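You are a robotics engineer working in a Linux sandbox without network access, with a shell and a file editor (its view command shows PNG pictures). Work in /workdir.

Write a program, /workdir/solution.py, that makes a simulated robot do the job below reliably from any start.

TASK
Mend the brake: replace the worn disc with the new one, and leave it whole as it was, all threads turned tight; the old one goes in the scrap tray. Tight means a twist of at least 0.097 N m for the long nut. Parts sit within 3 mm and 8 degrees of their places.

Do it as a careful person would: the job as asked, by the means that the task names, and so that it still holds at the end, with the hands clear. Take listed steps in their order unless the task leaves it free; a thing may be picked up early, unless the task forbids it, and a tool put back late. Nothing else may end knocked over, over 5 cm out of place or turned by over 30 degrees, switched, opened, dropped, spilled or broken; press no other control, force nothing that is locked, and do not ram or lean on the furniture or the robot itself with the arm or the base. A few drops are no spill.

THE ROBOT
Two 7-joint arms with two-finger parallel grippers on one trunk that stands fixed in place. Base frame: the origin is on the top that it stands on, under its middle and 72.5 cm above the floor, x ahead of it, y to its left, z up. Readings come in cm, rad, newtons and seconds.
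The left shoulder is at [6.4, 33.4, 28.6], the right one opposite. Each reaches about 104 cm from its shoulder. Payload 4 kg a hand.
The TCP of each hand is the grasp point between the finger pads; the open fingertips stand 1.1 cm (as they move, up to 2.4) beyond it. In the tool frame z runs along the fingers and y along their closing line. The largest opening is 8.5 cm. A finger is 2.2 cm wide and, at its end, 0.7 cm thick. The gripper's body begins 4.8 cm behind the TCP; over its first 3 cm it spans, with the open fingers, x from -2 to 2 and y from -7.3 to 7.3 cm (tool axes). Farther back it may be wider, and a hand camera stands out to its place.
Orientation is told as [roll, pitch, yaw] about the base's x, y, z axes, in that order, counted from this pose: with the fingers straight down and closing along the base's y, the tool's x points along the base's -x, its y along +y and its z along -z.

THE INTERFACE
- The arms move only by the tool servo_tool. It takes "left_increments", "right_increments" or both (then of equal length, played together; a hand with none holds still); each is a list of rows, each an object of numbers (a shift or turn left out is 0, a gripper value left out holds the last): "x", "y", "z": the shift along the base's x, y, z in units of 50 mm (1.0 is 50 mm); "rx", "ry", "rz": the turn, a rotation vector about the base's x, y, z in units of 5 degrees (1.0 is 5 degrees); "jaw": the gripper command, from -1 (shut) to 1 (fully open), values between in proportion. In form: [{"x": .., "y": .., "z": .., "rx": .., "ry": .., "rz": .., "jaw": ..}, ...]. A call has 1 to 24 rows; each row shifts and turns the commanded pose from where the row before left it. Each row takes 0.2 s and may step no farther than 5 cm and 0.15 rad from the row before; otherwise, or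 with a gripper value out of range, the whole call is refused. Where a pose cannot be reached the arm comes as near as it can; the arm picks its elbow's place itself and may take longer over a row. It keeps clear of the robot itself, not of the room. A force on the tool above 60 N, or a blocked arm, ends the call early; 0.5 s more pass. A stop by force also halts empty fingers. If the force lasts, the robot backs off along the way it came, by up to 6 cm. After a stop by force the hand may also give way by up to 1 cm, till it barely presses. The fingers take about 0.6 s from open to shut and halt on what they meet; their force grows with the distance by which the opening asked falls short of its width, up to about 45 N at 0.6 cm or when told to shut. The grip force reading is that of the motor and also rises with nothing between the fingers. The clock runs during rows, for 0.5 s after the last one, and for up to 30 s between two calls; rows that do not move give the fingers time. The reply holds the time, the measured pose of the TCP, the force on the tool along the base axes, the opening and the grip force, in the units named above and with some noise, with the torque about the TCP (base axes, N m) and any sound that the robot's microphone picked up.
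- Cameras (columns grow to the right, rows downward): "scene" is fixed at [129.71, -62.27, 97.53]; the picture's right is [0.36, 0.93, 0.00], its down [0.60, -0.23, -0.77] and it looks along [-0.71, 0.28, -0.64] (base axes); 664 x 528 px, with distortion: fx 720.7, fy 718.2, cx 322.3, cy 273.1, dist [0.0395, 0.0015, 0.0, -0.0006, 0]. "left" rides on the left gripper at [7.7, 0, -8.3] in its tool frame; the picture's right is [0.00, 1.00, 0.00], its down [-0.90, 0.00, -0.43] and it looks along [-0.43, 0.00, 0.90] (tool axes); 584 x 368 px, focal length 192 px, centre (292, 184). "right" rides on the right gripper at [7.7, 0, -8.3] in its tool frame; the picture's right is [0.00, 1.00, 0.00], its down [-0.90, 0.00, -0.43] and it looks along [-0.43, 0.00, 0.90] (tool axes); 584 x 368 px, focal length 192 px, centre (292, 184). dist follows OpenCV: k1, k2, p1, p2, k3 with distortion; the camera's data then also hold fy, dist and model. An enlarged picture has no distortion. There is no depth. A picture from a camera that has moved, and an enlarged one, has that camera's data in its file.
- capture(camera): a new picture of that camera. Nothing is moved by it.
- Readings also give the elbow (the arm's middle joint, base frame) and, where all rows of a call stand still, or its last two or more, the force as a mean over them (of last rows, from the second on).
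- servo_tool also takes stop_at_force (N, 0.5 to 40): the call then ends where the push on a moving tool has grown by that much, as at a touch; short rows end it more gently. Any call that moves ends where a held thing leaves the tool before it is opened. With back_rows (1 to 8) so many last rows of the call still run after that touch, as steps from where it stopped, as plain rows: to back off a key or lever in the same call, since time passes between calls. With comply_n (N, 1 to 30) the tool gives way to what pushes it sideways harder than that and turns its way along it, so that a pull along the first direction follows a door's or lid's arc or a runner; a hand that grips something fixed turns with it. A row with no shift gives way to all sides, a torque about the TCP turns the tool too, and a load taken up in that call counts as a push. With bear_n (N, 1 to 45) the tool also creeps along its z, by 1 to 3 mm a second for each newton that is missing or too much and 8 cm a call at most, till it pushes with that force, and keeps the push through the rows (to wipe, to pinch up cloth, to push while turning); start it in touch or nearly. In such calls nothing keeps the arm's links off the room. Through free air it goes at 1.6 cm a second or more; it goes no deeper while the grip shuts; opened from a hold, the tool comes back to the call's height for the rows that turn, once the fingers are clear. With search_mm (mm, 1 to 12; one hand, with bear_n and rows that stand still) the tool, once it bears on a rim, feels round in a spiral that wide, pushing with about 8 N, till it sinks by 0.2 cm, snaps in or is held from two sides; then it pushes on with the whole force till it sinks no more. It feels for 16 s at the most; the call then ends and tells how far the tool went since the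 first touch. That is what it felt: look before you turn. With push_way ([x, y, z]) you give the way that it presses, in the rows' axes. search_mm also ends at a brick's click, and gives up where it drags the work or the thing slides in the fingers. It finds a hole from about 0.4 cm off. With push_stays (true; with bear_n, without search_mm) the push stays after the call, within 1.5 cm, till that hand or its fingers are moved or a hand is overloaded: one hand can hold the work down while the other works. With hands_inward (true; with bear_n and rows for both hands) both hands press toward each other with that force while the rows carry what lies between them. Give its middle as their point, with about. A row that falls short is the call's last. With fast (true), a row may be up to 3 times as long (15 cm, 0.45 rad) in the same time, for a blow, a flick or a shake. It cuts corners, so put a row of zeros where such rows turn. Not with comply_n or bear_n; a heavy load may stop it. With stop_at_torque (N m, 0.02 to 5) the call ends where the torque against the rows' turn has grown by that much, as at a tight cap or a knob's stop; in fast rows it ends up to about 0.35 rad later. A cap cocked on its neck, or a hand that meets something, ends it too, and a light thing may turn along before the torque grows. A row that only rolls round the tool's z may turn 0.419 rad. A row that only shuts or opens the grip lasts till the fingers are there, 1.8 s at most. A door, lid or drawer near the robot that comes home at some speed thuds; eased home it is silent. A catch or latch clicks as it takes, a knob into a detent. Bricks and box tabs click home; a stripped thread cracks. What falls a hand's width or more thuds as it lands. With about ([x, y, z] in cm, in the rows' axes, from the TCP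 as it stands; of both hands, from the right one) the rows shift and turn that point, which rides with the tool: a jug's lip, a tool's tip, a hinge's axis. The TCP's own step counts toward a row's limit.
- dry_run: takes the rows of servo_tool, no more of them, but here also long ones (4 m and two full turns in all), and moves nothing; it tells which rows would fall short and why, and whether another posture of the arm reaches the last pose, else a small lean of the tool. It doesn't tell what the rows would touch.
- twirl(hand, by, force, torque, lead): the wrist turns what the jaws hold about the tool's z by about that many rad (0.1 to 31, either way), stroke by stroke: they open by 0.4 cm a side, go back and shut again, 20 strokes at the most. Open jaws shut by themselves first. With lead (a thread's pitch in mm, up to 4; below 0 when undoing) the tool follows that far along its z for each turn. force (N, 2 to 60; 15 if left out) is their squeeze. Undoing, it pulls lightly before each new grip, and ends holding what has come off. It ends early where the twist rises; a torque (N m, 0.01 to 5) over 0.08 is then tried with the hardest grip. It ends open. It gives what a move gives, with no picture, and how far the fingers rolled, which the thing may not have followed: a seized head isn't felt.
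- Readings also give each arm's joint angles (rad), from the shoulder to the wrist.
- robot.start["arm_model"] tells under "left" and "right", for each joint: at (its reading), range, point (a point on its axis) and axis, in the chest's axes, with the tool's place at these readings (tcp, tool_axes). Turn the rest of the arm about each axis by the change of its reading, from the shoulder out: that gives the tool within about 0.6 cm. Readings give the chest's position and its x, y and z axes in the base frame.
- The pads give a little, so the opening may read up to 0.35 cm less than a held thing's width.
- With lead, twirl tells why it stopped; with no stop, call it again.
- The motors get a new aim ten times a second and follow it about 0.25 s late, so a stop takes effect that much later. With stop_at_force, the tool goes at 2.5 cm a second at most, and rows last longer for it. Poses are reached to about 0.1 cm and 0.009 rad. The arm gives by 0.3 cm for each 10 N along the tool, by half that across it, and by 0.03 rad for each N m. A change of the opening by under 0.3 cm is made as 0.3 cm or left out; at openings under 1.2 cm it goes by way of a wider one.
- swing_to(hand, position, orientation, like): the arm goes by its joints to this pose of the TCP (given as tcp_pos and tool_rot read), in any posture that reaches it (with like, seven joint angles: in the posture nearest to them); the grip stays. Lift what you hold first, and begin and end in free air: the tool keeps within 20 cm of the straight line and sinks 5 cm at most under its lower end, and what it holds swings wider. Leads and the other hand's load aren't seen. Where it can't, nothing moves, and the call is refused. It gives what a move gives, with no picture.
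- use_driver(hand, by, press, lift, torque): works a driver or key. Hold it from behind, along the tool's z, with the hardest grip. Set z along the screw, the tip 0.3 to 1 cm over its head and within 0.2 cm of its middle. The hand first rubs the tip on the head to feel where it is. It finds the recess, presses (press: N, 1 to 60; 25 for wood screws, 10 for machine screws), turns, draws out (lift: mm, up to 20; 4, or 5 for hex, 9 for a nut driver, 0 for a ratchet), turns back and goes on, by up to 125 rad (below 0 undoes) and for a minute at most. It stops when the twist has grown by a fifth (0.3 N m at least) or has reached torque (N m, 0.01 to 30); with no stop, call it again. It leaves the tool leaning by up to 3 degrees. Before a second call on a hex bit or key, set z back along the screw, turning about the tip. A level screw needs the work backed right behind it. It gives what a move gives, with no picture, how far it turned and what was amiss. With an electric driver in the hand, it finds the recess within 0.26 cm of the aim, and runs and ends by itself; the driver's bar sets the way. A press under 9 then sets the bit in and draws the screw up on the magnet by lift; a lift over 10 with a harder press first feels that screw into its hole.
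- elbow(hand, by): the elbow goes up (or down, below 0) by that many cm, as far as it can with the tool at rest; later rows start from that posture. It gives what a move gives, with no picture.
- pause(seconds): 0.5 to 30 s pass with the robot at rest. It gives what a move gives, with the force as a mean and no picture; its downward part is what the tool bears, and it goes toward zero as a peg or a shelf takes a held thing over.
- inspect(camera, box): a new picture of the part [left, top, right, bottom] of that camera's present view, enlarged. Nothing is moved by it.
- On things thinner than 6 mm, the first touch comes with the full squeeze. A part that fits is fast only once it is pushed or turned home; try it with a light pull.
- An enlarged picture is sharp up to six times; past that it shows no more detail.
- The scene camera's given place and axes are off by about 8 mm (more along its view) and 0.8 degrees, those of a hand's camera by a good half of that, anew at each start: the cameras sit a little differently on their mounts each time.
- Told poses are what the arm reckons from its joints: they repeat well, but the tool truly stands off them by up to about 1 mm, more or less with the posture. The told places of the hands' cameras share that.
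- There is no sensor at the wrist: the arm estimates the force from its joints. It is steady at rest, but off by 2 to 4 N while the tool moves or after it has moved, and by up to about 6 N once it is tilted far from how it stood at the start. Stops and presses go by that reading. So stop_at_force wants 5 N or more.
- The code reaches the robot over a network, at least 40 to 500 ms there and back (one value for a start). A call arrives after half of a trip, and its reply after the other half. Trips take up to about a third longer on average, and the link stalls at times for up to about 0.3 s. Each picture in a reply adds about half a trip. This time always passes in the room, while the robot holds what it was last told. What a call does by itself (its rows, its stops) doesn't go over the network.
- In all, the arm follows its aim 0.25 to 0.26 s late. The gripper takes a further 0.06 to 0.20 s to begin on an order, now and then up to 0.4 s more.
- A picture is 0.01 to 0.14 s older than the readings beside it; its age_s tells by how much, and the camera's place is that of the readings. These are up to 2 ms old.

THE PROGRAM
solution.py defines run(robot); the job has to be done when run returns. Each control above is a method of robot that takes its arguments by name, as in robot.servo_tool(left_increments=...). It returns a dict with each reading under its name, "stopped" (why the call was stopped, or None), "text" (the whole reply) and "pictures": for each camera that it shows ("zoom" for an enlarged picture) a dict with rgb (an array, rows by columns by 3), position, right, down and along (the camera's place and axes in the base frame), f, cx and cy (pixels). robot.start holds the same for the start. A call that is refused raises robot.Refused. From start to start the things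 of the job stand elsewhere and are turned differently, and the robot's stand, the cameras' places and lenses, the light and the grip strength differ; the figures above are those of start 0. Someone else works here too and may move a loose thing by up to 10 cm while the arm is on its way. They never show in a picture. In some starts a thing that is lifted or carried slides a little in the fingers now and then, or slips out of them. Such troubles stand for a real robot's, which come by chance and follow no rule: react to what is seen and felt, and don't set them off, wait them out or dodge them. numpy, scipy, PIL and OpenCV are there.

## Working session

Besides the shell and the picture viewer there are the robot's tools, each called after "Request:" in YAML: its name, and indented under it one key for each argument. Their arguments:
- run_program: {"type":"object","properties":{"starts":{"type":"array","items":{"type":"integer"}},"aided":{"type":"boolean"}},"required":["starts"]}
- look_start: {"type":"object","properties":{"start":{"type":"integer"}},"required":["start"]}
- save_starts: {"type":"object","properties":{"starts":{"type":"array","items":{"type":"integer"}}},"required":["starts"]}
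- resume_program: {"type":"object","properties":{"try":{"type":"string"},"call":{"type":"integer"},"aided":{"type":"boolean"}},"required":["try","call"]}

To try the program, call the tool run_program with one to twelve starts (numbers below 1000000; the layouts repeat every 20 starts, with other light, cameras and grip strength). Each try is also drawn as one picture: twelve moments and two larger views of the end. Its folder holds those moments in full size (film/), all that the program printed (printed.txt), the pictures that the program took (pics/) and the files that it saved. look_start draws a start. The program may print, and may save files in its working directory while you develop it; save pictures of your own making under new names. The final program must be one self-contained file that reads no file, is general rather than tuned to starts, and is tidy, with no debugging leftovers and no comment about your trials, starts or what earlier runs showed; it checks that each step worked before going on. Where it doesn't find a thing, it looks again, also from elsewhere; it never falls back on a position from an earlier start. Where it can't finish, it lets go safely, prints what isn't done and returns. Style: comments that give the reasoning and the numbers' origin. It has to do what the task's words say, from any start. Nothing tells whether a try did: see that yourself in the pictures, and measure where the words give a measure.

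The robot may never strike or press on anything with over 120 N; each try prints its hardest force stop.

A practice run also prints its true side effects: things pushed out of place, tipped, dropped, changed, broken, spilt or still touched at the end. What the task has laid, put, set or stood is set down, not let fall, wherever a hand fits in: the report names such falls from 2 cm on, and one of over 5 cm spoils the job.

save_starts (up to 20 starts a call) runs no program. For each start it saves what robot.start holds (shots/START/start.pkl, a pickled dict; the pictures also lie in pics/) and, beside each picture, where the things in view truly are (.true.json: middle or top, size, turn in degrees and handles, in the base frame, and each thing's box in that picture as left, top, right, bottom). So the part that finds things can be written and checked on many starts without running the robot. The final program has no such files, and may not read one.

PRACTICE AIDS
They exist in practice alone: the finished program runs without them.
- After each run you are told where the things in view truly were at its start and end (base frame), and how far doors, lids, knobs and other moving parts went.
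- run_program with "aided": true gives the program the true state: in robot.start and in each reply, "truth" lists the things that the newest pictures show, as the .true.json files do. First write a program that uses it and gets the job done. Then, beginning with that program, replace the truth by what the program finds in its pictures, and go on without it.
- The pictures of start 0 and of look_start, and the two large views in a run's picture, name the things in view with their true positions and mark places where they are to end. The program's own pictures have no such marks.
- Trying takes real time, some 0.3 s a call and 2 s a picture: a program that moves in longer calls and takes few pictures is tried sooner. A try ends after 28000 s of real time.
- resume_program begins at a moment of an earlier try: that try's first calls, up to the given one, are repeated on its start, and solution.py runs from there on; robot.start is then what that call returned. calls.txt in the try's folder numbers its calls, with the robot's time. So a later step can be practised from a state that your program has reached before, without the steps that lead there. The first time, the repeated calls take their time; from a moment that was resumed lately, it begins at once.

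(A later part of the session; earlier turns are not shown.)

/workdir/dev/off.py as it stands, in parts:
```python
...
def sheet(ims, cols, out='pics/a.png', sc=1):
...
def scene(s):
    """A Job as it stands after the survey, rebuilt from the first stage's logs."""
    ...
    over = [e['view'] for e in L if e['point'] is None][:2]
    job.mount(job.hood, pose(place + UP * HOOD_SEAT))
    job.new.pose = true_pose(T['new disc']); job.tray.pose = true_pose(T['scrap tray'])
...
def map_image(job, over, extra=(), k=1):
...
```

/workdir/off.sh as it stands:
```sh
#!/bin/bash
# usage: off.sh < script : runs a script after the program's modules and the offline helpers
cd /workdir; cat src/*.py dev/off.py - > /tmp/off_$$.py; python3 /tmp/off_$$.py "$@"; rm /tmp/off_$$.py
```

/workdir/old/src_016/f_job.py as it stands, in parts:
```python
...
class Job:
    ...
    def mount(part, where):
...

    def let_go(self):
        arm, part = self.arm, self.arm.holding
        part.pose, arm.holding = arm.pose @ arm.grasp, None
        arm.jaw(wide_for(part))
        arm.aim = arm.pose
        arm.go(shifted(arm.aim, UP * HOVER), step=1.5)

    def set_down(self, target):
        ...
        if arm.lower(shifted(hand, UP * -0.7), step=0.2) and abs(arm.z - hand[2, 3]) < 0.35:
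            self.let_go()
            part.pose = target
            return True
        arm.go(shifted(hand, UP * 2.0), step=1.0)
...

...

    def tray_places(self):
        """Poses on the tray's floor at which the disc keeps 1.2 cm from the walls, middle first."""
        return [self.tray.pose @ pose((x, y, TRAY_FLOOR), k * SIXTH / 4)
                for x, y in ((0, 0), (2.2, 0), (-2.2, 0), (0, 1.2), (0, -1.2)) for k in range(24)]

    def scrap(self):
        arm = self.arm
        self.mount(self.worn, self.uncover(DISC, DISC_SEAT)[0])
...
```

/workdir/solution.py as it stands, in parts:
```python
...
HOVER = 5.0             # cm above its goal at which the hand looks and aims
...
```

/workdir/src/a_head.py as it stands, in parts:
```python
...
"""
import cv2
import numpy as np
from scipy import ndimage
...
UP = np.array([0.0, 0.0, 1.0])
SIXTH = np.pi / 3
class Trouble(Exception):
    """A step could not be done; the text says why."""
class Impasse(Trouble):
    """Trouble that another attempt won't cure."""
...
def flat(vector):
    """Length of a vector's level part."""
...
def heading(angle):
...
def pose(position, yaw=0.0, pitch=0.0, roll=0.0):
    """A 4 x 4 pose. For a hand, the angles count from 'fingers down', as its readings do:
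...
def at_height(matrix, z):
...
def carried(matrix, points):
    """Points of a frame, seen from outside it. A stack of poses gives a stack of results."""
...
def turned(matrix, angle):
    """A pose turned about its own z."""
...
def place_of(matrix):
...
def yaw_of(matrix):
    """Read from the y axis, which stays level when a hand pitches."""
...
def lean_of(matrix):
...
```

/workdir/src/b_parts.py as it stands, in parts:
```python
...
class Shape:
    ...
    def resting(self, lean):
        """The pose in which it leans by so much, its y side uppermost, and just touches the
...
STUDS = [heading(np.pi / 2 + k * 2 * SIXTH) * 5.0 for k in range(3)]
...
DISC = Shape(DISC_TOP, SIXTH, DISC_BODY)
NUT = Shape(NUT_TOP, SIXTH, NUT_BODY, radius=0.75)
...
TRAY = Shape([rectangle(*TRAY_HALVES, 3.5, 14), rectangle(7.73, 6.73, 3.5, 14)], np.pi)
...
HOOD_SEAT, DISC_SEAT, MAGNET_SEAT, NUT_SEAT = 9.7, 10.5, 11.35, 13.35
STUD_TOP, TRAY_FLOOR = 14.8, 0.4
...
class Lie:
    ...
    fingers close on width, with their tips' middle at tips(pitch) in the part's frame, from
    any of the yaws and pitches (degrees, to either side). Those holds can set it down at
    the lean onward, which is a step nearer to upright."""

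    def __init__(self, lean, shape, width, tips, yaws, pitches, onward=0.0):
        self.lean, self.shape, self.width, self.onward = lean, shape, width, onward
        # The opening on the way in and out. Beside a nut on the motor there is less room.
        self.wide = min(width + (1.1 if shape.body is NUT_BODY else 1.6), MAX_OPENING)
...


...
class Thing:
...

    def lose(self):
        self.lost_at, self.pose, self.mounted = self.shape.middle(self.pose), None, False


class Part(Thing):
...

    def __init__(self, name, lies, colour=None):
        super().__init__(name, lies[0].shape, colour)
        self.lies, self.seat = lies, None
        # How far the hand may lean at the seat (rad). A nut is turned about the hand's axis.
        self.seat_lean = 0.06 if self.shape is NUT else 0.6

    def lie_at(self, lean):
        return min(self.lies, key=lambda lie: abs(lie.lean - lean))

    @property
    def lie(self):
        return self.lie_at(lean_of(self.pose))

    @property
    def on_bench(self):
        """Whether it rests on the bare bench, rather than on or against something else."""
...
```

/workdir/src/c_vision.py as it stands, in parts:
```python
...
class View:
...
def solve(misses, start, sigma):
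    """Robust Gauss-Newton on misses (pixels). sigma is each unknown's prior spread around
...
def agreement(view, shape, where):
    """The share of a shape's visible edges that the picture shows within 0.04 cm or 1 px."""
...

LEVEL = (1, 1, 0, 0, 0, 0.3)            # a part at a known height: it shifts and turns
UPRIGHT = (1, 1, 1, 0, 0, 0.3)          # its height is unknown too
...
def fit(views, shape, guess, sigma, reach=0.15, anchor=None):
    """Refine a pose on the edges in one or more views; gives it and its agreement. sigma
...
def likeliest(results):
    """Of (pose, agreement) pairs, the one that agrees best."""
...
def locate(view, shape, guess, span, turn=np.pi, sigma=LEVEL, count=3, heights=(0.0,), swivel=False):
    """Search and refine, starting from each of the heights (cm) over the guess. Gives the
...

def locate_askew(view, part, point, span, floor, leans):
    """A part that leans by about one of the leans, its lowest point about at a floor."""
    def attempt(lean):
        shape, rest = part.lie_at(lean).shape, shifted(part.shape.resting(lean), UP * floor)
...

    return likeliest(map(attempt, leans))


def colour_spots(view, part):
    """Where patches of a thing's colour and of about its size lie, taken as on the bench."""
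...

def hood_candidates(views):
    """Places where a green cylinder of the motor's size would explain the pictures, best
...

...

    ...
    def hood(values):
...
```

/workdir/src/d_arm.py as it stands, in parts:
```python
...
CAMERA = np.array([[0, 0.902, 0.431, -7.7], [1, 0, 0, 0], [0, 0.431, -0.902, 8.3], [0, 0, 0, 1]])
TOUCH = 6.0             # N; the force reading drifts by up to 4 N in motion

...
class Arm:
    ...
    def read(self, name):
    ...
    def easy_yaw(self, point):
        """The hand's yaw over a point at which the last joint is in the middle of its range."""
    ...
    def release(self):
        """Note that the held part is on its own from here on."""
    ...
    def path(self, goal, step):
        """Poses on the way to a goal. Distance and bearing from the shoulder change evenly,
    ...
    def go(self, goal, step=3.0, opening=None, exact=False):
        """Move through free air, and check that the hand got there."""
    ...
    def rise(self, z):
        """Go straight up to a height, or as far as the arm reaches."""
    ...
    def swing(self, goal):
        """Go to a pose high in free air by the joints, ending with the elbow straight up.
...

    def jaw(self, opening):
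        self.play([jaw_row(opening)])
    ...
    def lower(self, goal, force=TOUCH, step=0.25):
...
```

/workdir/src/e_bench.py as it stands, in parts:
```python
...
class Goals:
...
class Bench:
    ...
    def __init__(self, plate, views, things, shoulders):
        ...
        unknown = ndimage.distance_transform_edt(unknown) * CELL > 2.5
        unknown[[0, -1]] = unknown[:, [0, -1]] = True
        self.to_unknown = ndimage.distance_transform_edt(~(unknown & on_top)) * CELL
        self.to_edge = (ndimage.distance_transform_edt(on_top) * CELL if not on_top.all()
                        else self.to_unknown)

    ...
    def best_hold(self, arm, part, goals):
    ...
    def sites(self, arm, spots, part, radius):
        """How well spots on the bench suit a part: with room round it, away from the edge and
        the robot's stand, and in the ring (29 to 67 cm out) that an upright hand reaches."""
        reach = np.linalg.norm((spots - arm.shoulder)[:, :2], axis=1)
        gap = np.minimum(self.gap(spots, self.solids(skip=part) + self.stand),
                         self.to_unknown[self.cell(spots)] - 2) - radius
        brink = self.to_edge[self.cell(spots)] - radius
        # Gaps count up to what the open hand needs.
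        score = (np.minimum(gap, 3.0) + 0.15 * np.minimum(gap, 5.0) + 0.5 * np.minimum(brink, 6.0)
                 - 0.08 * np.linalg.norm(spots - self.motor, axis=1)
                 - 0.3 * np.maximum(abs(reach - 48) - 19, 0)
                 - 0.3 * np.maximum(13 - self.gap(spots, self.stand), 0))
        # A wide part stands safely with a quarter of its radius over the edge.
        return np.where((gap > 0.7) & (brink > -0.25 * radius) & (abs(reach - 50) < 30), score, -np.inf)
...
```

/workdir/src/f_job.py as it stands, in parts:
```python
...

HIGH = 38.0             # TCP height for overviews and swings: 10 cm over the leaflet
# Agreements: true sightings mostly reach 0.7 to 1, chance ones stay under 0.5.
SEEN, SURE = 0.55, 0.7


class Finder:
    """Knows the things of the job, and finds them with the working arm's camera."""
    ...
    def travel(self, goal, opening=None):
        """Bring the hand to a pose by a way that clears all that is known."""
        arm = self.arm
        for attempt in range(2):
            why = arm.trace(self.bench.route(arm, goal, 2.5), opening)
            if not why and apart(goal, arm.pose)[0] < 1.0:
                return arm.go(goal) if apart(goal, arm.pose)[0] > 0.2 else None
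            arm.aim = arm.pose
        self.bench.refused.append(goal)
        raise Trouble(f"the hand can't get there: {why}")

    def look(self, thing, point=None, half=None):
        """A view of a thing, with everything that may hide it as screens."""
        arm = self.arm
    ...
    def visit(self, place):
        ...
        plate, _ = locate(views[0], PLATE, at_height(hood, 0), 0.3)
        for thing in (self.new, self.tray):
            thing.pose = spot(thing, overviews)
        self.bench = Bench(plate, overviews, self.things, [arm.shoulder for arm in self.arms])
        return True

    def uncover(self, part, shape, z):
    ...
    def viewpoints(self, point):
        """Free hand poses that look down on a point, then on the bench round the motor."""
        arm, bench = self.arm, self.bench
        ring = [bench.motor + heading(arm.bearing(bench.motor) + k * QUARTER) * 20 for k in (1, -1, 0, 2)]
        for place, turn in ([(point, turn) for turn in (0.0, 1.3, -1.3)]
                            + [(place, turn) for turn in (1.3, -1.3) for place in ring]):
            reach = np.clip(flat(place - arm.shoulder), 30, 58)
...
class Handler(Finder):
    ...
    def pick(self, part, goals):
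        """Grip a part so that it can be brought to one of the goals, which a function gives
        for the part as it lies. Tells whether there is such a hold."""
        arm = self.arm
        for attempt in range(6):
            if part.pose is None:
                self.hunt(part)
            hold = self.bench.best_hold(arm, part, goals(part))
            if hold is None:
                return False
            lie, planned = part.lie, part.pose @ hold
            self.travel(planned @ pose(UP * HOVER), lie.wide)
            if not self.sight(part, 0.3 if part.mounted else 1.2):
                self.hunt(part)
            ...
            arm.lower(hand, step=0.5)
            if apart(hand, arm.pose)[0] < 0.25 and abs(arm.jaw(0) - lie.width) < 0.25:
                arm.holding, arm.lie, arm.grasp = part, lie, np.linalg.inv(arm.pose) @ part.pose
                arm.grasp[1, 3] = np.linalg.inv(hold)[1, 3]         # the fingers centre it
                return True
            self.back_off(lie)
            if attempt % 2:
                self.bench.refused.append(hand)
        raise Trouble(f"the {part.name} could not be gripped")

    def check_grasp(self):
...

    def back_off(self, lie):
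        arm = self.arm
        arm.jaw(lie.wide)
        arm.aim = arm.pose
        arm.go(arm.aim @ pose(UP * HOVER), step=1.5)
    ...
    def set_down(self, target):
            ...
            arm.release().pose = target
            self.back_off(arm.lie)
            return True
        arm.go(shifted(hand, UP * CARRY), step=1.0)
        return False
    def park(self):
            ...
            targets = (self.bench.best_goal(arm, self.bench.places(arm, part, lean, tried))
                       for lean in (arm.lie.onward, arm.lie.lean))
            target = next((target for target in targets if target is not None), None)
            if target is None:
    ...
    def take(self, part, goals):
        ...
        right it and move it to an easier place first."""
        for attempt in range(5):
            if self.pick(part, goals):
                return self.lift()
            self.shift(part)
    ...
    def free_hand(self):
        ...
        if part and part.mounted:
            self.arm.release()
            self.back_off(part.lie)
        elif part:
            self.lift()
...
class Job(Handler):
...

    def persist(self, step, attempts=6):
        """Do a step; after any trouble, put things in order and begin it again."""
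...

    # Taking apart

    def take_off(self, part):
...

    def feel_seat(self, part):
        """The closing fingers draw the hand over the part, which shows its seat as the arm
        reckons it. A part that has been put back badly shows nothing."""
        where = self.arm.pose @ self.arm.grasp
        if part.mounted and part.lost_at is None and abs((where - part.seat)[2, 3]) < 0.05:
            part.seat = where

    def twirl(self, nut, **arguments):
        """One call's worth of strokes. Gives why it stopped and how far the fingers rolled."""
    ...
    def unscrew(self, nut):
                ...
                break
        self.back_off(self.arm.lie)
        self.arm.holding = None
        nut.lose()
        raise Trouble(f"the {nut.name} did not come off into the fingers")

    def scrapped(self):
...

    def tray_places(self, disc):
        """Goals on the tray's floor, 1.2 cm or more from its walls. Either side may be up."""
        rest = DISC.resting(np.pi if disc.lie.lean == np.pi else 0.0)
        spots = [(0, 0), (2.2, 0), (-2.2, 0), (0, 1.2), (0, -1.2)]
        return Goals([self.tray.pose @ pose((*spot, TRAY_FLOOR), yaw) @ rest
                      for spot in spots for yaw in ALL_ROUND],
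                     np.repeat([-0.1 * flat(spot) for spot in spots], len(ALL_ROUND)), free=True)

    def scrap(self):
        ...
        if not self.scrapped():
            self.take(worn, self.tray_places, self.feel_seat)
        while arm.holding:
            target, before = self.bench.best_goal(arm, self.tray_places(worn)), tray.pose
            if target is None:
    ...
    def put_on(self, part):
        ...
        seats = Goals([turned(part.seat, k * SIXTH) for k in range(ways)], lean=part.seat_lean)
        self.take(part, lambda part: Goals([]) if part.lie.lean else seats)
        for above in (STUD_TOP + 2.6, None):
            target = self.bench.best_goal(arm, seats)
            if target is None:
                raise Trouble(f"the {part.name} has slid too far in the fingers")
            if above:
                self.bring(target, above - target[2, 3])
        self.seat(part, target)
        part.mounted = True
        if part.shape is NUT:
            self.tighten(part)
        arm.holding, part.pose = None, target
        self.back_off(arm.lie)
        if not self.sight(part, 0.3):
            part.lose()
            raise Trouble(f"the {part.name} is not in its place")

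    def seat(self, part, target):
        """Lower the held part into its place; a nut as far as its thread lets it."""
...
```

```bash
cd /workdir && python3 - <<'E'
def sub(path, pairs):
    s = open(path).read()
    for a, b in pairs:
        assert s.count(a) == 1, (path, a, s.count(a))
        s = s.replace(a, b)
    open(path, 'w').write(s)
sub('src/a_head.py', [('''import cv2
''', '''import re
from contextlib import suppress
from functools import partial
from itertools import islice

import cv2
''')])
sub('src/b_parts.py', [('''    def lose(self):''', '''    @property
    def outline(self):
        """The edges that it shows as it lies."""
        return self.shape

    def lose(self):'''),
('''        self.lies, self.seat = lies, None
''', '''        self.lies, self.seat, self.handled = lies, None, False
'''),
('''    def lie_at(self, lean):''', '''    def mount(self, where):
        self.pose, self.seat, self.mounted = where, where, True

    def lie_at(self, lean):'''),
('''    @property
    def on_bench(self):''', '''    @property
    def outline(self):
        return self.lie.shape

    @property
    def on_bench(self):''')])
sub('src/c_vision.py', [('''def locate_askew(view, part, point, span, floor, leans):
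    """A part that leans by about one of the leans, its lowest point about at a floor."""
''', '''def locate_askew(view, part, point, span, floor):
    """A part that leans on something, its lowest point about at a floor."""
'''), ('''    return likeliest(map(attempt, leans))
''', '''    return likeliest(map(attempt, (0.2, 0.5, np.pi - 0.35)))


def triangulate(views, points):
    """The point nearest to the lines along which the views see their points."""
    rays = [(point - view.eye) / np.linalg.norm(point - view.eye) for view, point in zip(views, points)]
    across = [np.eye(3) - np.outer(ray, ray) for ray in rays]
    return np.linalg.solve(sum(across), sum(plane @ view.eye for plane, view in zip(across, views)))
'''), ('''def hood_candidates(views):''', '''def spot(thing, views):
    """The pose of a coloured thing that stands on the bench in one of the views, or None."""
    results = []
    for view in views:
        for point in colour_spots(view, thing):
            where, _ = locate(view, thing.shape, pose(point * [1, 1, 0]),
                              0.8 + 0.2 * thing.shape.radius, count=2)
            if thing.shape is TRAY:     # it may be cut off in one view, and then fits two ways
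                where, _ = fit(views, TRAY, where, LEVEL, 0.3)
            results.append((where, agreement(view, thing.shape, where)))
    where, score = likeliest(results)
    return where if score > SEEN else None


def hood_candidates(views):'''),
('''LEVEL = (1, 1, 0''', '''# Agreements: true sightings mostly reach 0.7 to 1, chance ones stay under 0.5.
SEEN, SURE = 0.55, 0.7
# The spreads of a fit's shifts and turns.
LEVEL = (1, 1, 0''')])
sub('src/d_arm.py', [('''    def jaw(self, opening):''', '''    def stand_by(self, bearing):
        """Wait high up at a bearing from the shoulder, with the elbow over the hand."""
        goal = pose(self.shoulder * [1, 1, 0] + heading(bearing) * 40 + UP * (HIGH + 8), bearing + np.pi)
        self.rise(HIGH)
        if not self.swing(goal):
            self.go(goal)

    def jaw(self, opening):'''),
('''TOUCH = 6.0 ''', '''HIGH = 38.0             # TCP height for overviews and swings: 10 cm over the leaflet
TOUCH = 6.0 ''')])
sub('src/f_job.py', [('''HIGH = 38.0             # TCP height for overviews and swings: 10 cm over the leaflet
# Agreements: true sightings mostly reach 0.7 to 1, chance ones stay under 0.5.
SEEN, SURE = 0.55, 0.7


''', ''),
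('''        for thing in (self.new, self.tray):
            thing.pose = spot(thing, overviews)
        self.bench = Bench(plate, overviews, self.things, [arm.shoulder for arm in self.arms])
        return True
''', '''        self.map_bench(plate, overviews)
        return True

    def map_bench(self, plate, overviews):
        """Find the new disc and the tray, with more views from beside the motor if need be."""
        arm, bearing = self.arm, self.arm.bearing(place_of(plate))
        for aside, turn in ((0.5, -1.3), (0.5, 1.3), (-0.5, 1.3), (-0.5, -1.3), (None, None)):
            self.new.pose, self.tray.pose = spot(self.new, overviews), spot(self.tray, overviews)
            if aside is None or not (self.new.pose is None or self.tray.pose is None):
                break
            point = arm.shoulder * [1, 1, 0] + heading(bearing + aside) * 48
            with suppress(Trouble):
                arm.go(pose(point + UP * HIGH, arm.easy_yaw(point) + turn))
            overviews.append(arm.look())
        self.bench = Bench(plate, overviews, self.things, [arm.shoulder for arm in self.arms])
'''),
('''        """Grip a part so that it can be brought to one of the goals, which a function gives
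        for the part as it lies. Tells whether there is such a hold."""
''', '''        """Grip a part so that it can be brought to one of the goals. Tells if there is such a hold."""
'''),
('''            if part.pose is None:
                self.hunt(part)
            hold = self.bench.best_hold(arm, part, goals(part))
''', '''            hold = self.bench.best_hold(arm, part, goals)
'''),
('''                self.hunt(part)
                continue
            hand = part.pose @ hold
''', '''                part.lose()
                raise Trouble(f"the {part.name} is not where it was")
            hand = part.pose @ hold
'''),
('''         # the fingers centre it
                return True
''', '''         # the fingers centre it
                if part.mounted and not part.handled:
                    # They also draw the hand over it, which shows its seat as the arm reckons.
                    part.seat = arm.pose @ arm.grasp
                part.handled = True
                return True
'''),
('''        arm, bench = self.arm, self.bench
        if not (self.pick(part, lambda part: bench.places(arm, part, part.lie.onward))
                or self.pick(part, lambda part: bench.places(arm, part, part.lie.lean))):
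''', '''        if not any(self.pick(part, self.bench.places(self.arm, part, lean))
                   for lean in part.lie.aims):
'''),
('''                       for lean in (arm.lie.onward, arm.lie.lean))
''', '''                       for lean in arm.lie.aims)
'''),
('''        for attempt in range(5):
            if self.pick(part, goals):
''', '''        if part.pose is None:
            self.hunt(part)
        for attempt in range(5):
            if self.pick(part, goals):
'''),
('''        arm = self.arm

        def goals(part):
            if part.shape is NUT:       # it is turned where it is
                return Goals(part.pose, lean=part.seat_lean)
            return self.bench.places(arm, part, 0.0)

        if not self.pick(part, goals):
            raise Impasse(f"the {part.name} is out of reach")
        self.feel_seat(part)
''', '''        # A nut is first turned where it is.
        goals = (Goals(part.pose, lean=part.seat_lean) if part.shape is NUT
                 else self.bench.places(self.arm, part, 0.0))
        if not self.pick(part, goals):
            raise Impasse(f"the {part.name} is out of reach")
'''),
('''    def feel_seat(self, part):
        """The closing fingers draw the hand over the part, which shows its seat as the arm
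        reckons it. A part that has been put back badly shows nothing."""
        where = self.arm.pose @ self.arm.grasp
        if part.mounted and part.lost_at is None and abs((where - part.seat)[2, 3]) < 0.05:
            part.seat = where

''', ''),
('''        self.back_off(self.arm.lie)
        self.arm.holding = None
        nut.lose()
        raise Trouble(f"the {nut.name} did not''', '''        self.let_go()
        raise Trouble(f"the {nut.name} did not'''),
('''        self.arm.holding = None
        self.back_off(self.arm.lie)
        nut.lose()
''', '''        self.let_go()
'''),
('''    def back_off(self, lie):
        arm = self.arm
        arm.jaw(lie.wide)
''', '''    def let_go(self):
        """Open the fingers and back off along them."""
        arm = self.arm
        if arm.holding:
            arm.release()
        arm.jaw(arm.lie.wide)
'''),
('''            lie, planned = part.lie, part.pose @ hold
            self.travel(planned @ pose(UP * HOVER), lie.wide)
''', '''            arm.lie, planned = part.lie, part.pose @ hold
            self.travel(planned @ pose(UP * HOVER), arm.lie.wide)
'''),
('''abs(arm.jaw(0) - lie.width) < 0.25:
                arm.holding, arm.lie, arm.grasp = part, lie, np.linalg''', '''abs(arm.jaw(0) - arm.lie.width) < 0.25:
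                arm.holding, arm.grasp = part, np.linalg'''),
('''            self.back_off(lie)
''', '''            self.let_go()
'''),
('''            self.back_off(arm.lie)
            return True
''', '''            self.let_go()
            return True
'''),
('''            self.arm.release()
            self.back_off(part.lie)
''', '''            self.let_go()
'''),
('''        arm.holding, part.pose = None, target
        self.back_off(arm.lie)
''', '''        self.let_go()
        part.pose = target
'''),
('''    def tray_places(self, disc):
        """Goals on the tray's floor, 1.2 cm or more from its walls. Either side may be up."""
        rest = DISC.resting(np.pi if disc.lie.lean == np.pi else 0.0)
        spots = [(0, 0), (2.2, 0), (-2.2, 0), (0, 1.2), (0, -1.2)]
        return Goals([self.tray.pose @ pose((*spot, TRAY_FLOOR), yaw) @ rest
                      for spot in spots for yaw in ALL_ROUND],
                     np.repeat([-0.1 * flat(spot) for spot in spots], len(ALL_ROUND)), free=True)
''', '''    def tray_places(self):
        """Goals on the tray's floor, 1.7 cm or more from its walls. Either side may be up."""
        poses = np.array([pose((x, y, TRAY_FLOOR), yaw) @ DISC.resting(lean)
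                          for x, y in ((0, 0), (2.2, 0), (-2.2, 0), (0, 1.2), (0, -1.2))
                          for yaw in ALL_ROUND for lean in (0.0, np.pi)])
        return Goals(self.tray.pose @ poses, -0.1 * np.linalg.norm(poses[:, :2, 3], axis=1), free=True)
'''),
('''self.take(worn, self.tray_places, self.feel_seat)''', '''self.take(worn, self.tray_places())'''),
('''self.tray_places(worn)), tray.pose''', '''self.tray_places()), tray.pose'''),
('''        self.take(part, lambda part: Goals([]) if part.lie.lean else seats)
        for above in (STUD_TOP + 2.6, None):
            target = self.bench.best_goal(arm, seats)
            if target is None:
                raise Trouble(f"the {part.name} has slid too far in the fingers")
            if above:
                self.bring(target, above - target[2, 3])
        self.seat(part, target)
''', '''        self.take(part, seats)
        target = self.bench.best_goal(arm, seats)
        if target is not None:
            self.bring(target, STUD_TOP + 2.6 - target[2, 3])
            target = self.bench.best_goal(arm, seats)
        if target is None:
            raise Trouble(f"the {part.name} has slid too far in the fingers")
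        self.seat(part, target)
'''),
('''def persist(self, step, attempts=6)''', '''def persist(self, step, attempts=8)'''),
('''    # Taking apart
''', '''    def finish(self):
        """Leave with the hand empty and clear of the work."""
        arm = self.arm
        if self.bench is None:
            return
        with suppress(Trouble):
            self.free_hand()
        with suppress(Trouble):
            # With no proper place for it, a part is lowered onto whatever is below.
            if arm.holding and arm.lower(at_height(arm.aim, 2.0), step=0.5):
                self.let_go()
        with suppress(Trouble):
            self.withdraw()

    # Taking apart
'''),
])
sub('src/b_parts.py', [('''    any of the yaws and pitches (degrees, to either side). Those holds can set it down at
    the lean onward, which is a step nearer to upright."""
''', '''    any of the yaws and pitches (degrees, to either side). Those holds can set it down at
    the leans in aims: onward, which is a step nearer to upright, or else as it was."""
'''), ('''        self.lean, self.shape, self.width, self.onward = lean, shape, width, onward
''', '''        self.lean, self.shape, self.width, self.aims = lean, shape, width, sorted({onward, lean})
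''')])

sub('dev/off.py', [("job.mount(job.hood, pose(place + UP * HOOD_SEAT))", "job.hood.mount(pose(place + UP * HOOD_SEAT))")])
E
cat src/*.py > /tmp/all.py; python3 -m pyflakes /tmp/all.py 2>&1 | head; ./off.sh <<'E'
ims=[]
for s in range(20):
    t=time.process_time()
    job, over, T = scene(s); b=job.bench; arm=job.arm
    out=[]; extra=[]
    plate_yaw=yaw_of(b.plate)
    job.magnet.mount(pose(b.motor+UP*MAGNET_SEAT, plate_yaw)); b.studs=list(carried(job.magnet.pose, STUDS))
    for n,st in zip(job.nuts,b.studs): n.mount(at_height(pose(st,plate_yaw),NUT_SEAT))
    for part in (job.hood,*job.nuts,job.magnet):
        goals = Goals(part.pose, lean=part.seat_lean) if part.shape is NUT else b.places(arm, part, 0.0)
        hold=b.best_hold(arm,part,goals)
        if hold is None: out.append(part.name+' NOHOLD'); continue
        arm.holding,arm.lie,arm.grasp=part,part.lie,np.linalg.inv(hold); part.mounted=False
        target=b.best_goal(arm,b.places(arm,part,0.0))
        if target is None: out.append(part.name+' NOPLACE'); continue
        part.pose=target; arm.holding=None
        extra.append((place_of(target),part.shape.radius))
        out.append(f"{place_of(target)[:2].round().astype(int).tolist()} p{np.degrees(lean_of(hold)):.0f}")
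    job.worn.mount(pose(b.motor+UP*DISC_SEAT)); h=b.best_hold(arm,job.worn,job.tray_places())
    out.append('| scrap '+('NO' if h is None else f'{np.degrees(lean_of(h)):.0f}')); job.worn.pose=None; job.new.seat=job.worn.seat
    ims.append(map_image(job,over,extra))
    for part in (job.new,job.magnet,*job.nuts,job.hood):
        ways=6 if part.shape.period==SIXTH else 1
        h=b.best_hold(arm,part,Goals([turned(part.seat,k*SIXTH) for k in range(ways)],lean=part.seat_lean))
        out.append('NO' if h is None else f'{np.degrees(lean_of(h)):.0f}'); part.pose=part.seat
    print(s, b.motor[:2], ' '.join(out), f'{time.process_time()-t:.1f}s',flush=True)
sheet(ims,5,sc=0.95)
E
```

```text
python3.13: No module named pyflakes
0 [ 35. -18.] [51, -33] p0 [50, -18] p0 [49, -12] p0 [53, -7] p0 [67, -4] p0 | scrap 0 30 0 0 0 0 0 1.8s
1 [ 55. -18.] [73, -27] p0 [69, -10] p0 [42, -30] p0 [38, -24] p0 [38, -7] p0 | scrap 20 5 0 0 0 0 0 1.8s
2 [ 45. -18.] [63, -5] p0 [59, -22] p0 [57, -31] p0 [60, -27] p0 [27, -22] p10 | scrap 0 0 10 0 0 0 0 1.7s
3 [ 45. -18.] [61, 3] p0 [57, -31] p0 [33, -5] p0 [62, -27] p0 [25, -11] p0 | scrap 0 20 0 0 0 0 0 1.8s
4 [ 45. -18.] [62, -4] p0 [59, -22] p0 [57, -31] p0 [60, -27] p0 [28, -14] p0 | scrap 5 25 0 0 0 0 0 1.7s
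5 [ 55. -18.] [35, -13] p0 [70, -18] p0 [59, -4] p0 [69, -12] p0 [73, -27] p0 | scrap 20 5 0 0 0 0 0 1.7s
6 [ 35. -18.] [66, -4] p0 [49, -24] p0 [47, -31] p0 [51, -28] p0 [52, -8] p0 | scrap 0 30 0 0 0 0 0 1.7s
7 [ 35. -18.] [64, -10] p0 [49, -26] p0 [46, -31] p0 [50, -18] p0 [67, 5] p5 | scrap 0 10 5 0 0 0 0 1.7s
8 [ 45. -18.] [60, -33] p0 [60, -17] p0 [72, -30] p0 [37, -31] p0 [27, -16] p5 | scrap 0 25 5 0 0 0 0 1.7s
9 [ 55. -18.] [37, -11] p0 [69, -14] p0 [69, -26] p0 [42, -30] p0 [64, 0] p0 | scrap 15 5 0 0 0 0 0 2.1s
10 [ 55. -18.] [37, -25] p0 [69, -14] p0 [63, -4] p0 [68, -8] p0 [72, -27] p0 | scrap 15 0 0 0 0 0 0 2.0s
11 [ 13. -15.] [28, -2] p0 [26, -23] p0 [26, -27] p0 [29, -19] p0 [-3, -21] p0 | scrap 10 0 0 0 0 0 0 1.9s
12 [ 45. -18.] [27, -8] p0 [59, -14] p0 [59, -7] p0 [53, -31] p0 [62, -26] p0 | scrap 5 20 0 0 0 0 0 2.1s
13 [ 55. -18.] [32, -4] p0 [42, -30] p0 [68, -8] p0 [63, -31] p0 [37, -18] p0 | scrap 5 10 0 0 0 0 0 2.0s
14 [ 45. -18.] [69, -9] p0 [58, -4] p0 [49, -31] p0 [31, -14] p0 [62, 5] p0 | scrap 0 20 0 0 0 0 0 1.8s
15 [ 18. -15.] [24, 1] p0 [31, -27] p0 [30, -23] p0 [33, -15] p0 [21, -31] p5 | scrap 15 10 5 0 0 0 0 2.0s
16 [ 55. -18.] [21, -3] p0 [43, -31] p0 [68, -10] p0 [63, -31] p0 [30, -15] p0 | scrap 5 0 0 0 0 0 0 1.9s
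17 [18.  5.] [2, 14] p0 [31, -3] p0 [33, 6] p0 [31, 11] p0 [31, -23] p5 | scrap 0 0 5 0 0 0 0 1.9s
18 [ 55. -18.] [72, -27] p0 [69, -12] p0 [43, -31] p0 [37, -30] p0 [18, -11] p5 | scrap 15 0 5 0 0 0 0 1.8s
19 [ 45. -18.] [63, -26] p0 [63, -14] p0 [49, -31] p0 [37, -31] p0 [61, -5] p0 | scrap 10 15 0 0 0 0 0 2.1s
```

View /workdir/pics/a.png

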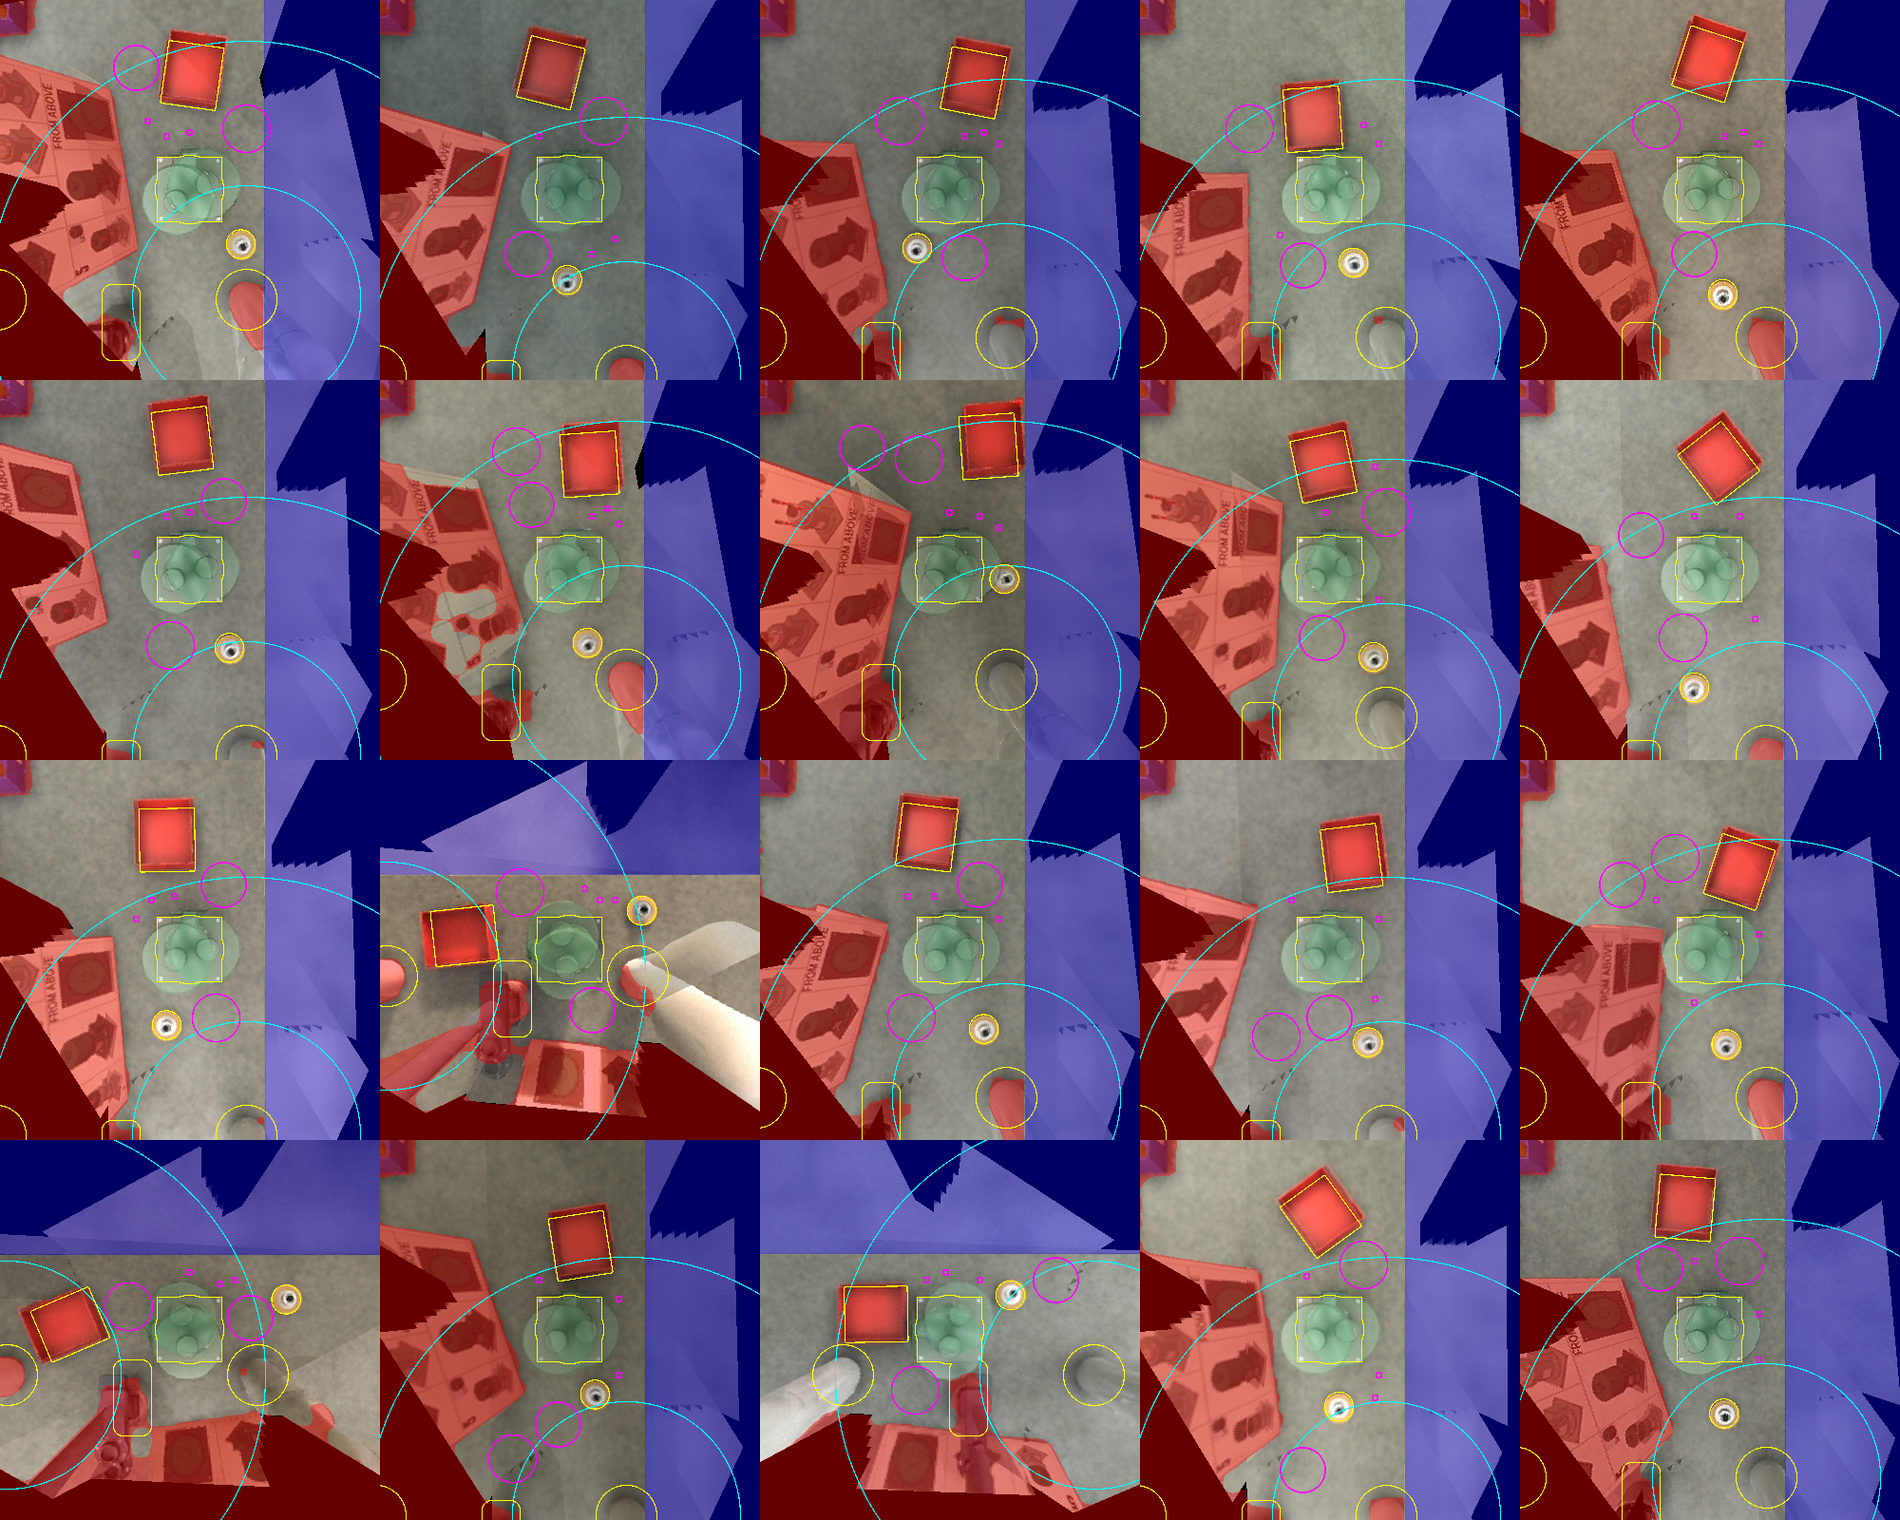

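```bash
cd /workdir && cat > dev/sub.py <<'E'
def sub(path, pairs):
    s = open(path).read()
    for a, b in pairs:
        assert s.count(a) == 1, (path, a, s.count(a))
        s = s.replace(a, b)
    open(path, 'w').write(s)
E
python3 - <<'E'
import sys; sys.path.insert(0,'/workdir/dev'); sys.dont_write_bytecode=True
from sub import sub
sub('/workdir/src/e_bench.py', [('''        unknown[[0, -1]] = unknown[:, [0, -1]] = True
''','''        unknown[[0, -1]] = unknown[:, [0, -1]] = True
        areas, _ = ndimage.label(~unknown & on_top)
        unknown = areas != np.bincount(areas[areas > 0]).argmax()      # islands don't count
'''),
('''        the robot's stand, and in the ring (29 to 67 cm out) that an upright hand reaches."""
        reach = np.linalg.norm((spots - arm.shoulder)[:, :2], axis=1)
''','''        the robot's stand, and in the ring (29 to 67 cm out) that an upright hand reaches."""
        out = (spots - arm.shoulder)[:, :2]
        reach = np.linalg.norm(out, axis=1) + 1e-6
        # On its way out to the spot the arm should pass the post by 10 cm.
        share = np.clip(-out @ arm.shoulder[:2] / reach ** 2, 0, 1)
        past_post = np.linalg.norm(arm.shoulder[:2] + share[:, None] * out, axis=1)
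'''),
('''        score = (np.minimum(gap, 3.0) + 0.15 * np.minimum(gap, 5.0) + 0.5 * np.minimum(brink, 6.0)
                 - 0.08 * np.linalg.norm(spots - self.motor, axis=1)
                 - 0.3 * np.maximum(abs(reach - 48) - 19, 0)
''','''        score = (np.minimum(gap, 3.0) + 0.15 * np.minimum(gap, 5.0)
                 + 0.4 * np.minimum(brink, 5.0) + 0.12 * np.minimum(brink, 15.0)
                 - 0.08 * np.linalg.norm(spots - self.motor, axis=1)
                 - 0.3 * np.maximum(abs(reach - 48) - 19, 0) - 1.5 * np.maximum(10 - past_post, 0)
''')])
E
cat > dev/plan20.py <<'E'
ims=[]
for s in range(20):
    t=time.process_time()
    job, over, T = scene(s); b=job.bench; arm=job.arm
    out=[]; extra=[]
    plate_yaw=yaw_of(b.plate)
    job.magnet.mount(pose(b.motor+UP*MAGNET_SEAT, plate_yaw)); b.studs=list(carried(job.magnet.pose, STUDS))
    for n,st in zip(job.nuts,b.studs): n.mount(at_height(pose(st,plate_yaw),NUT_SEAT))
    for part in (job.hood,*job.nuts,job.magnet):
        goals = Goals(part.pose, lean=part.seat_lean) if part.shape is NUT else b.places(arm, part, 0.0)
        hold=b.best_hold(arm,part,goals)
        if hold is None: out.append(part.name+' NOHOLD'); continue
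        arm.holding,arm.lie,arm.grasp=part,part.lie,np.linalg.inv(hold); part.mounted=False
        target=b.best_goal(arm,b.places(arm,part,0.0))
        if target is None: out.append(part.name+' NOPLACE'); continue
        part.pose=target; arm.holding=None
        extra.append((place_of(target),part.shape.radius))
        out.append(f"{place_of(target)[:2].round().astype(int).tolist()} p{np.degrees(lean_of(hold)):.0f}")
    job.worn.mount(pose(b.motor+UP*DISC_SEAT)); h=b.best_hold(arm,job.worn,job.tray_places())
    out.append('| scrap '+('NO' if h is None else f'{np.degrees(lean_of(h)):.0f}')); job.worn.pose=None; job.new.seat=job.worn.seat
    ims.append(map_image(job,over,extra))
    for part in (job.new,job.magnet,*job.nuts,job.hood):
        ways=6 if part.shape.period==SIXTH else 1
        h=b.best_hold(arm,part,Goals([turned(part.seat,k*SIXTH) for k in range(ways)],lean=part.seat_lean))
        out.append('NO' if h is None else f'{np.degrees(lean_of(h)):.0f}'); part.pose=part.seat
    print(s, b.motor[:2], ' '.join(out), f'{time.process_time()-t:.1f}s',flush=True)
sheet([ims[k] for k in (0,2,6,7,8,11,15,17)],4)
E
./off.sh < dev/plan20.py
```

```text
0 [ 35. -18.] [67, -4] p0 [49, -22] p0 [49, -13] p0 [52, -18] p0 [51, -32] p0 | scrap 0 30 0 0 0 0 0 1.8s
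1 [ 55. -18.] [24, -5] p0 [69, -22] p0 [69, -14] p0 [71, -18] p0 [39, -7] p0 | scrap 20 0 0 0 0 0 0 1.8s
2 [ 45. -18.] [63, -5] p0 [59, -22] p0 [58, -27] p0 [49, -4] p0 [27, -22] p10 | scrap 0 0 10 0 0 0 0 1.6s
3 [ 45. -18.] [61, 3] p0 [33, -5] p0 [58, -26] p0 [29, -10] p0 [19, -8] p0 | scrap 0 20 0 0 0 0 0 1.8s
4 [ 45. -18.] [62, -4] p0 [59, -22] p0 [64, -20] p0 [63, -25] p0 [28, -14] p0 | scrap 5 25 0 0 0 0 0 1.7s
5 [ 55. -18.] [30, -4] p0 [69, -22] p0 [69, -14] p0 [59, -4] p0 [38, -16] p0 | scrap 20 5 0 0 0 0 0 1.8s
6 [ 35. -18.] [66, -4] p0 [49, -24] p0 [49, -18] p0 [47, -28] p0 [52, -8] p0 | scrap 0 30 0 0 0 0 0 1.9s
7 [ 35. -18.] [64, -10] p0 [49, -22] p0 [54, -20] p0 [53, -25] p0 [67, 5] p5 | scrap 0 10 5 0 0 0 0 2.0s
8 [ 45. -18.] [60, -33] p0 [60, -17] p0 [37, -31] p0 [46, -33] p0 [27, -16] p5 | scrap 0 25 5 0 0 0 0 2.0s
9 [ 55. -18.] [37, -15] p0 [69, -14] p0 [68, -8] p0 [45, -1] p0 [63, 0] p0 | scrap 15 5 0 0 0 0 0 2.3s
10 [ 55. -18.] [37, -25] p0 [69, -14] p0 [69, -22] p0 [71, -18] p0 [68, -2] p0 | scrap 15 0 0 0 0 0 0 2.0s
11 [ 13. -15.] [28, -2] p0 [26, -23] p0 [25, -27] p0 [29, -19] p0 [27, 30] p15 | scrap 10 0 15 0 0 0 0 1.6s
12 [ 45. -18.] [27, -8] p0 [59, -14] p0 [59, -7] p0 [61, -18] p0 [64, -27] p0 | scrap 5 20 0 0 0 0 0 1.9s
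13 [ 55. -18.] [32, -4] p0 [68, -8] p0 [44, -2] p0 [71, -12] p0 [38, -17] p0 | scrap 5 10 0 0 0 0 0 1.8s
14 [ 45. -18.] [69, -9] p0 [58, -4] p0 [31, -14] p0 [26, -12] p0 [62, 5] p0 | scrap 0 20 0 0 0 0 0 1.7s
15 [ 18. -15.] [24, 1] p0 [29, -29] p0 [31, -23] p0 [33, -14] p0 [21, -31] p5 | scrap 15 10 5 0 0 0 0 1.7s
16 [ 55. -18.] [21, -3] p0 [68, -10] p0 [66, -5] p0 [63, -31] p0 [30, -15] p0 | scrap 5 0 0 0 0 0 0 1.7s
17 [18.  5.] [30, -24] p5 [31, -3] p0 [33, 6] p0 [31, 11] p0 [14, -13] p15 | scrap 0 10 15 0 0 0 5 1.6s
18 [ 55. -18.] [72, -27] p0 [69, -12] p0 [37, -12] p0 [43, -30] p0 [18, -11] p5 | scrap 15 0 5 0 0 0 0 1.7s
19 [ 45. -18.] [63, -26] p0 [58, -4] p0 [64, -4] p0 [54, -6] p0 [61, -12] p0 | scrap 10 15 0 0 0 0 0 1.8s
```

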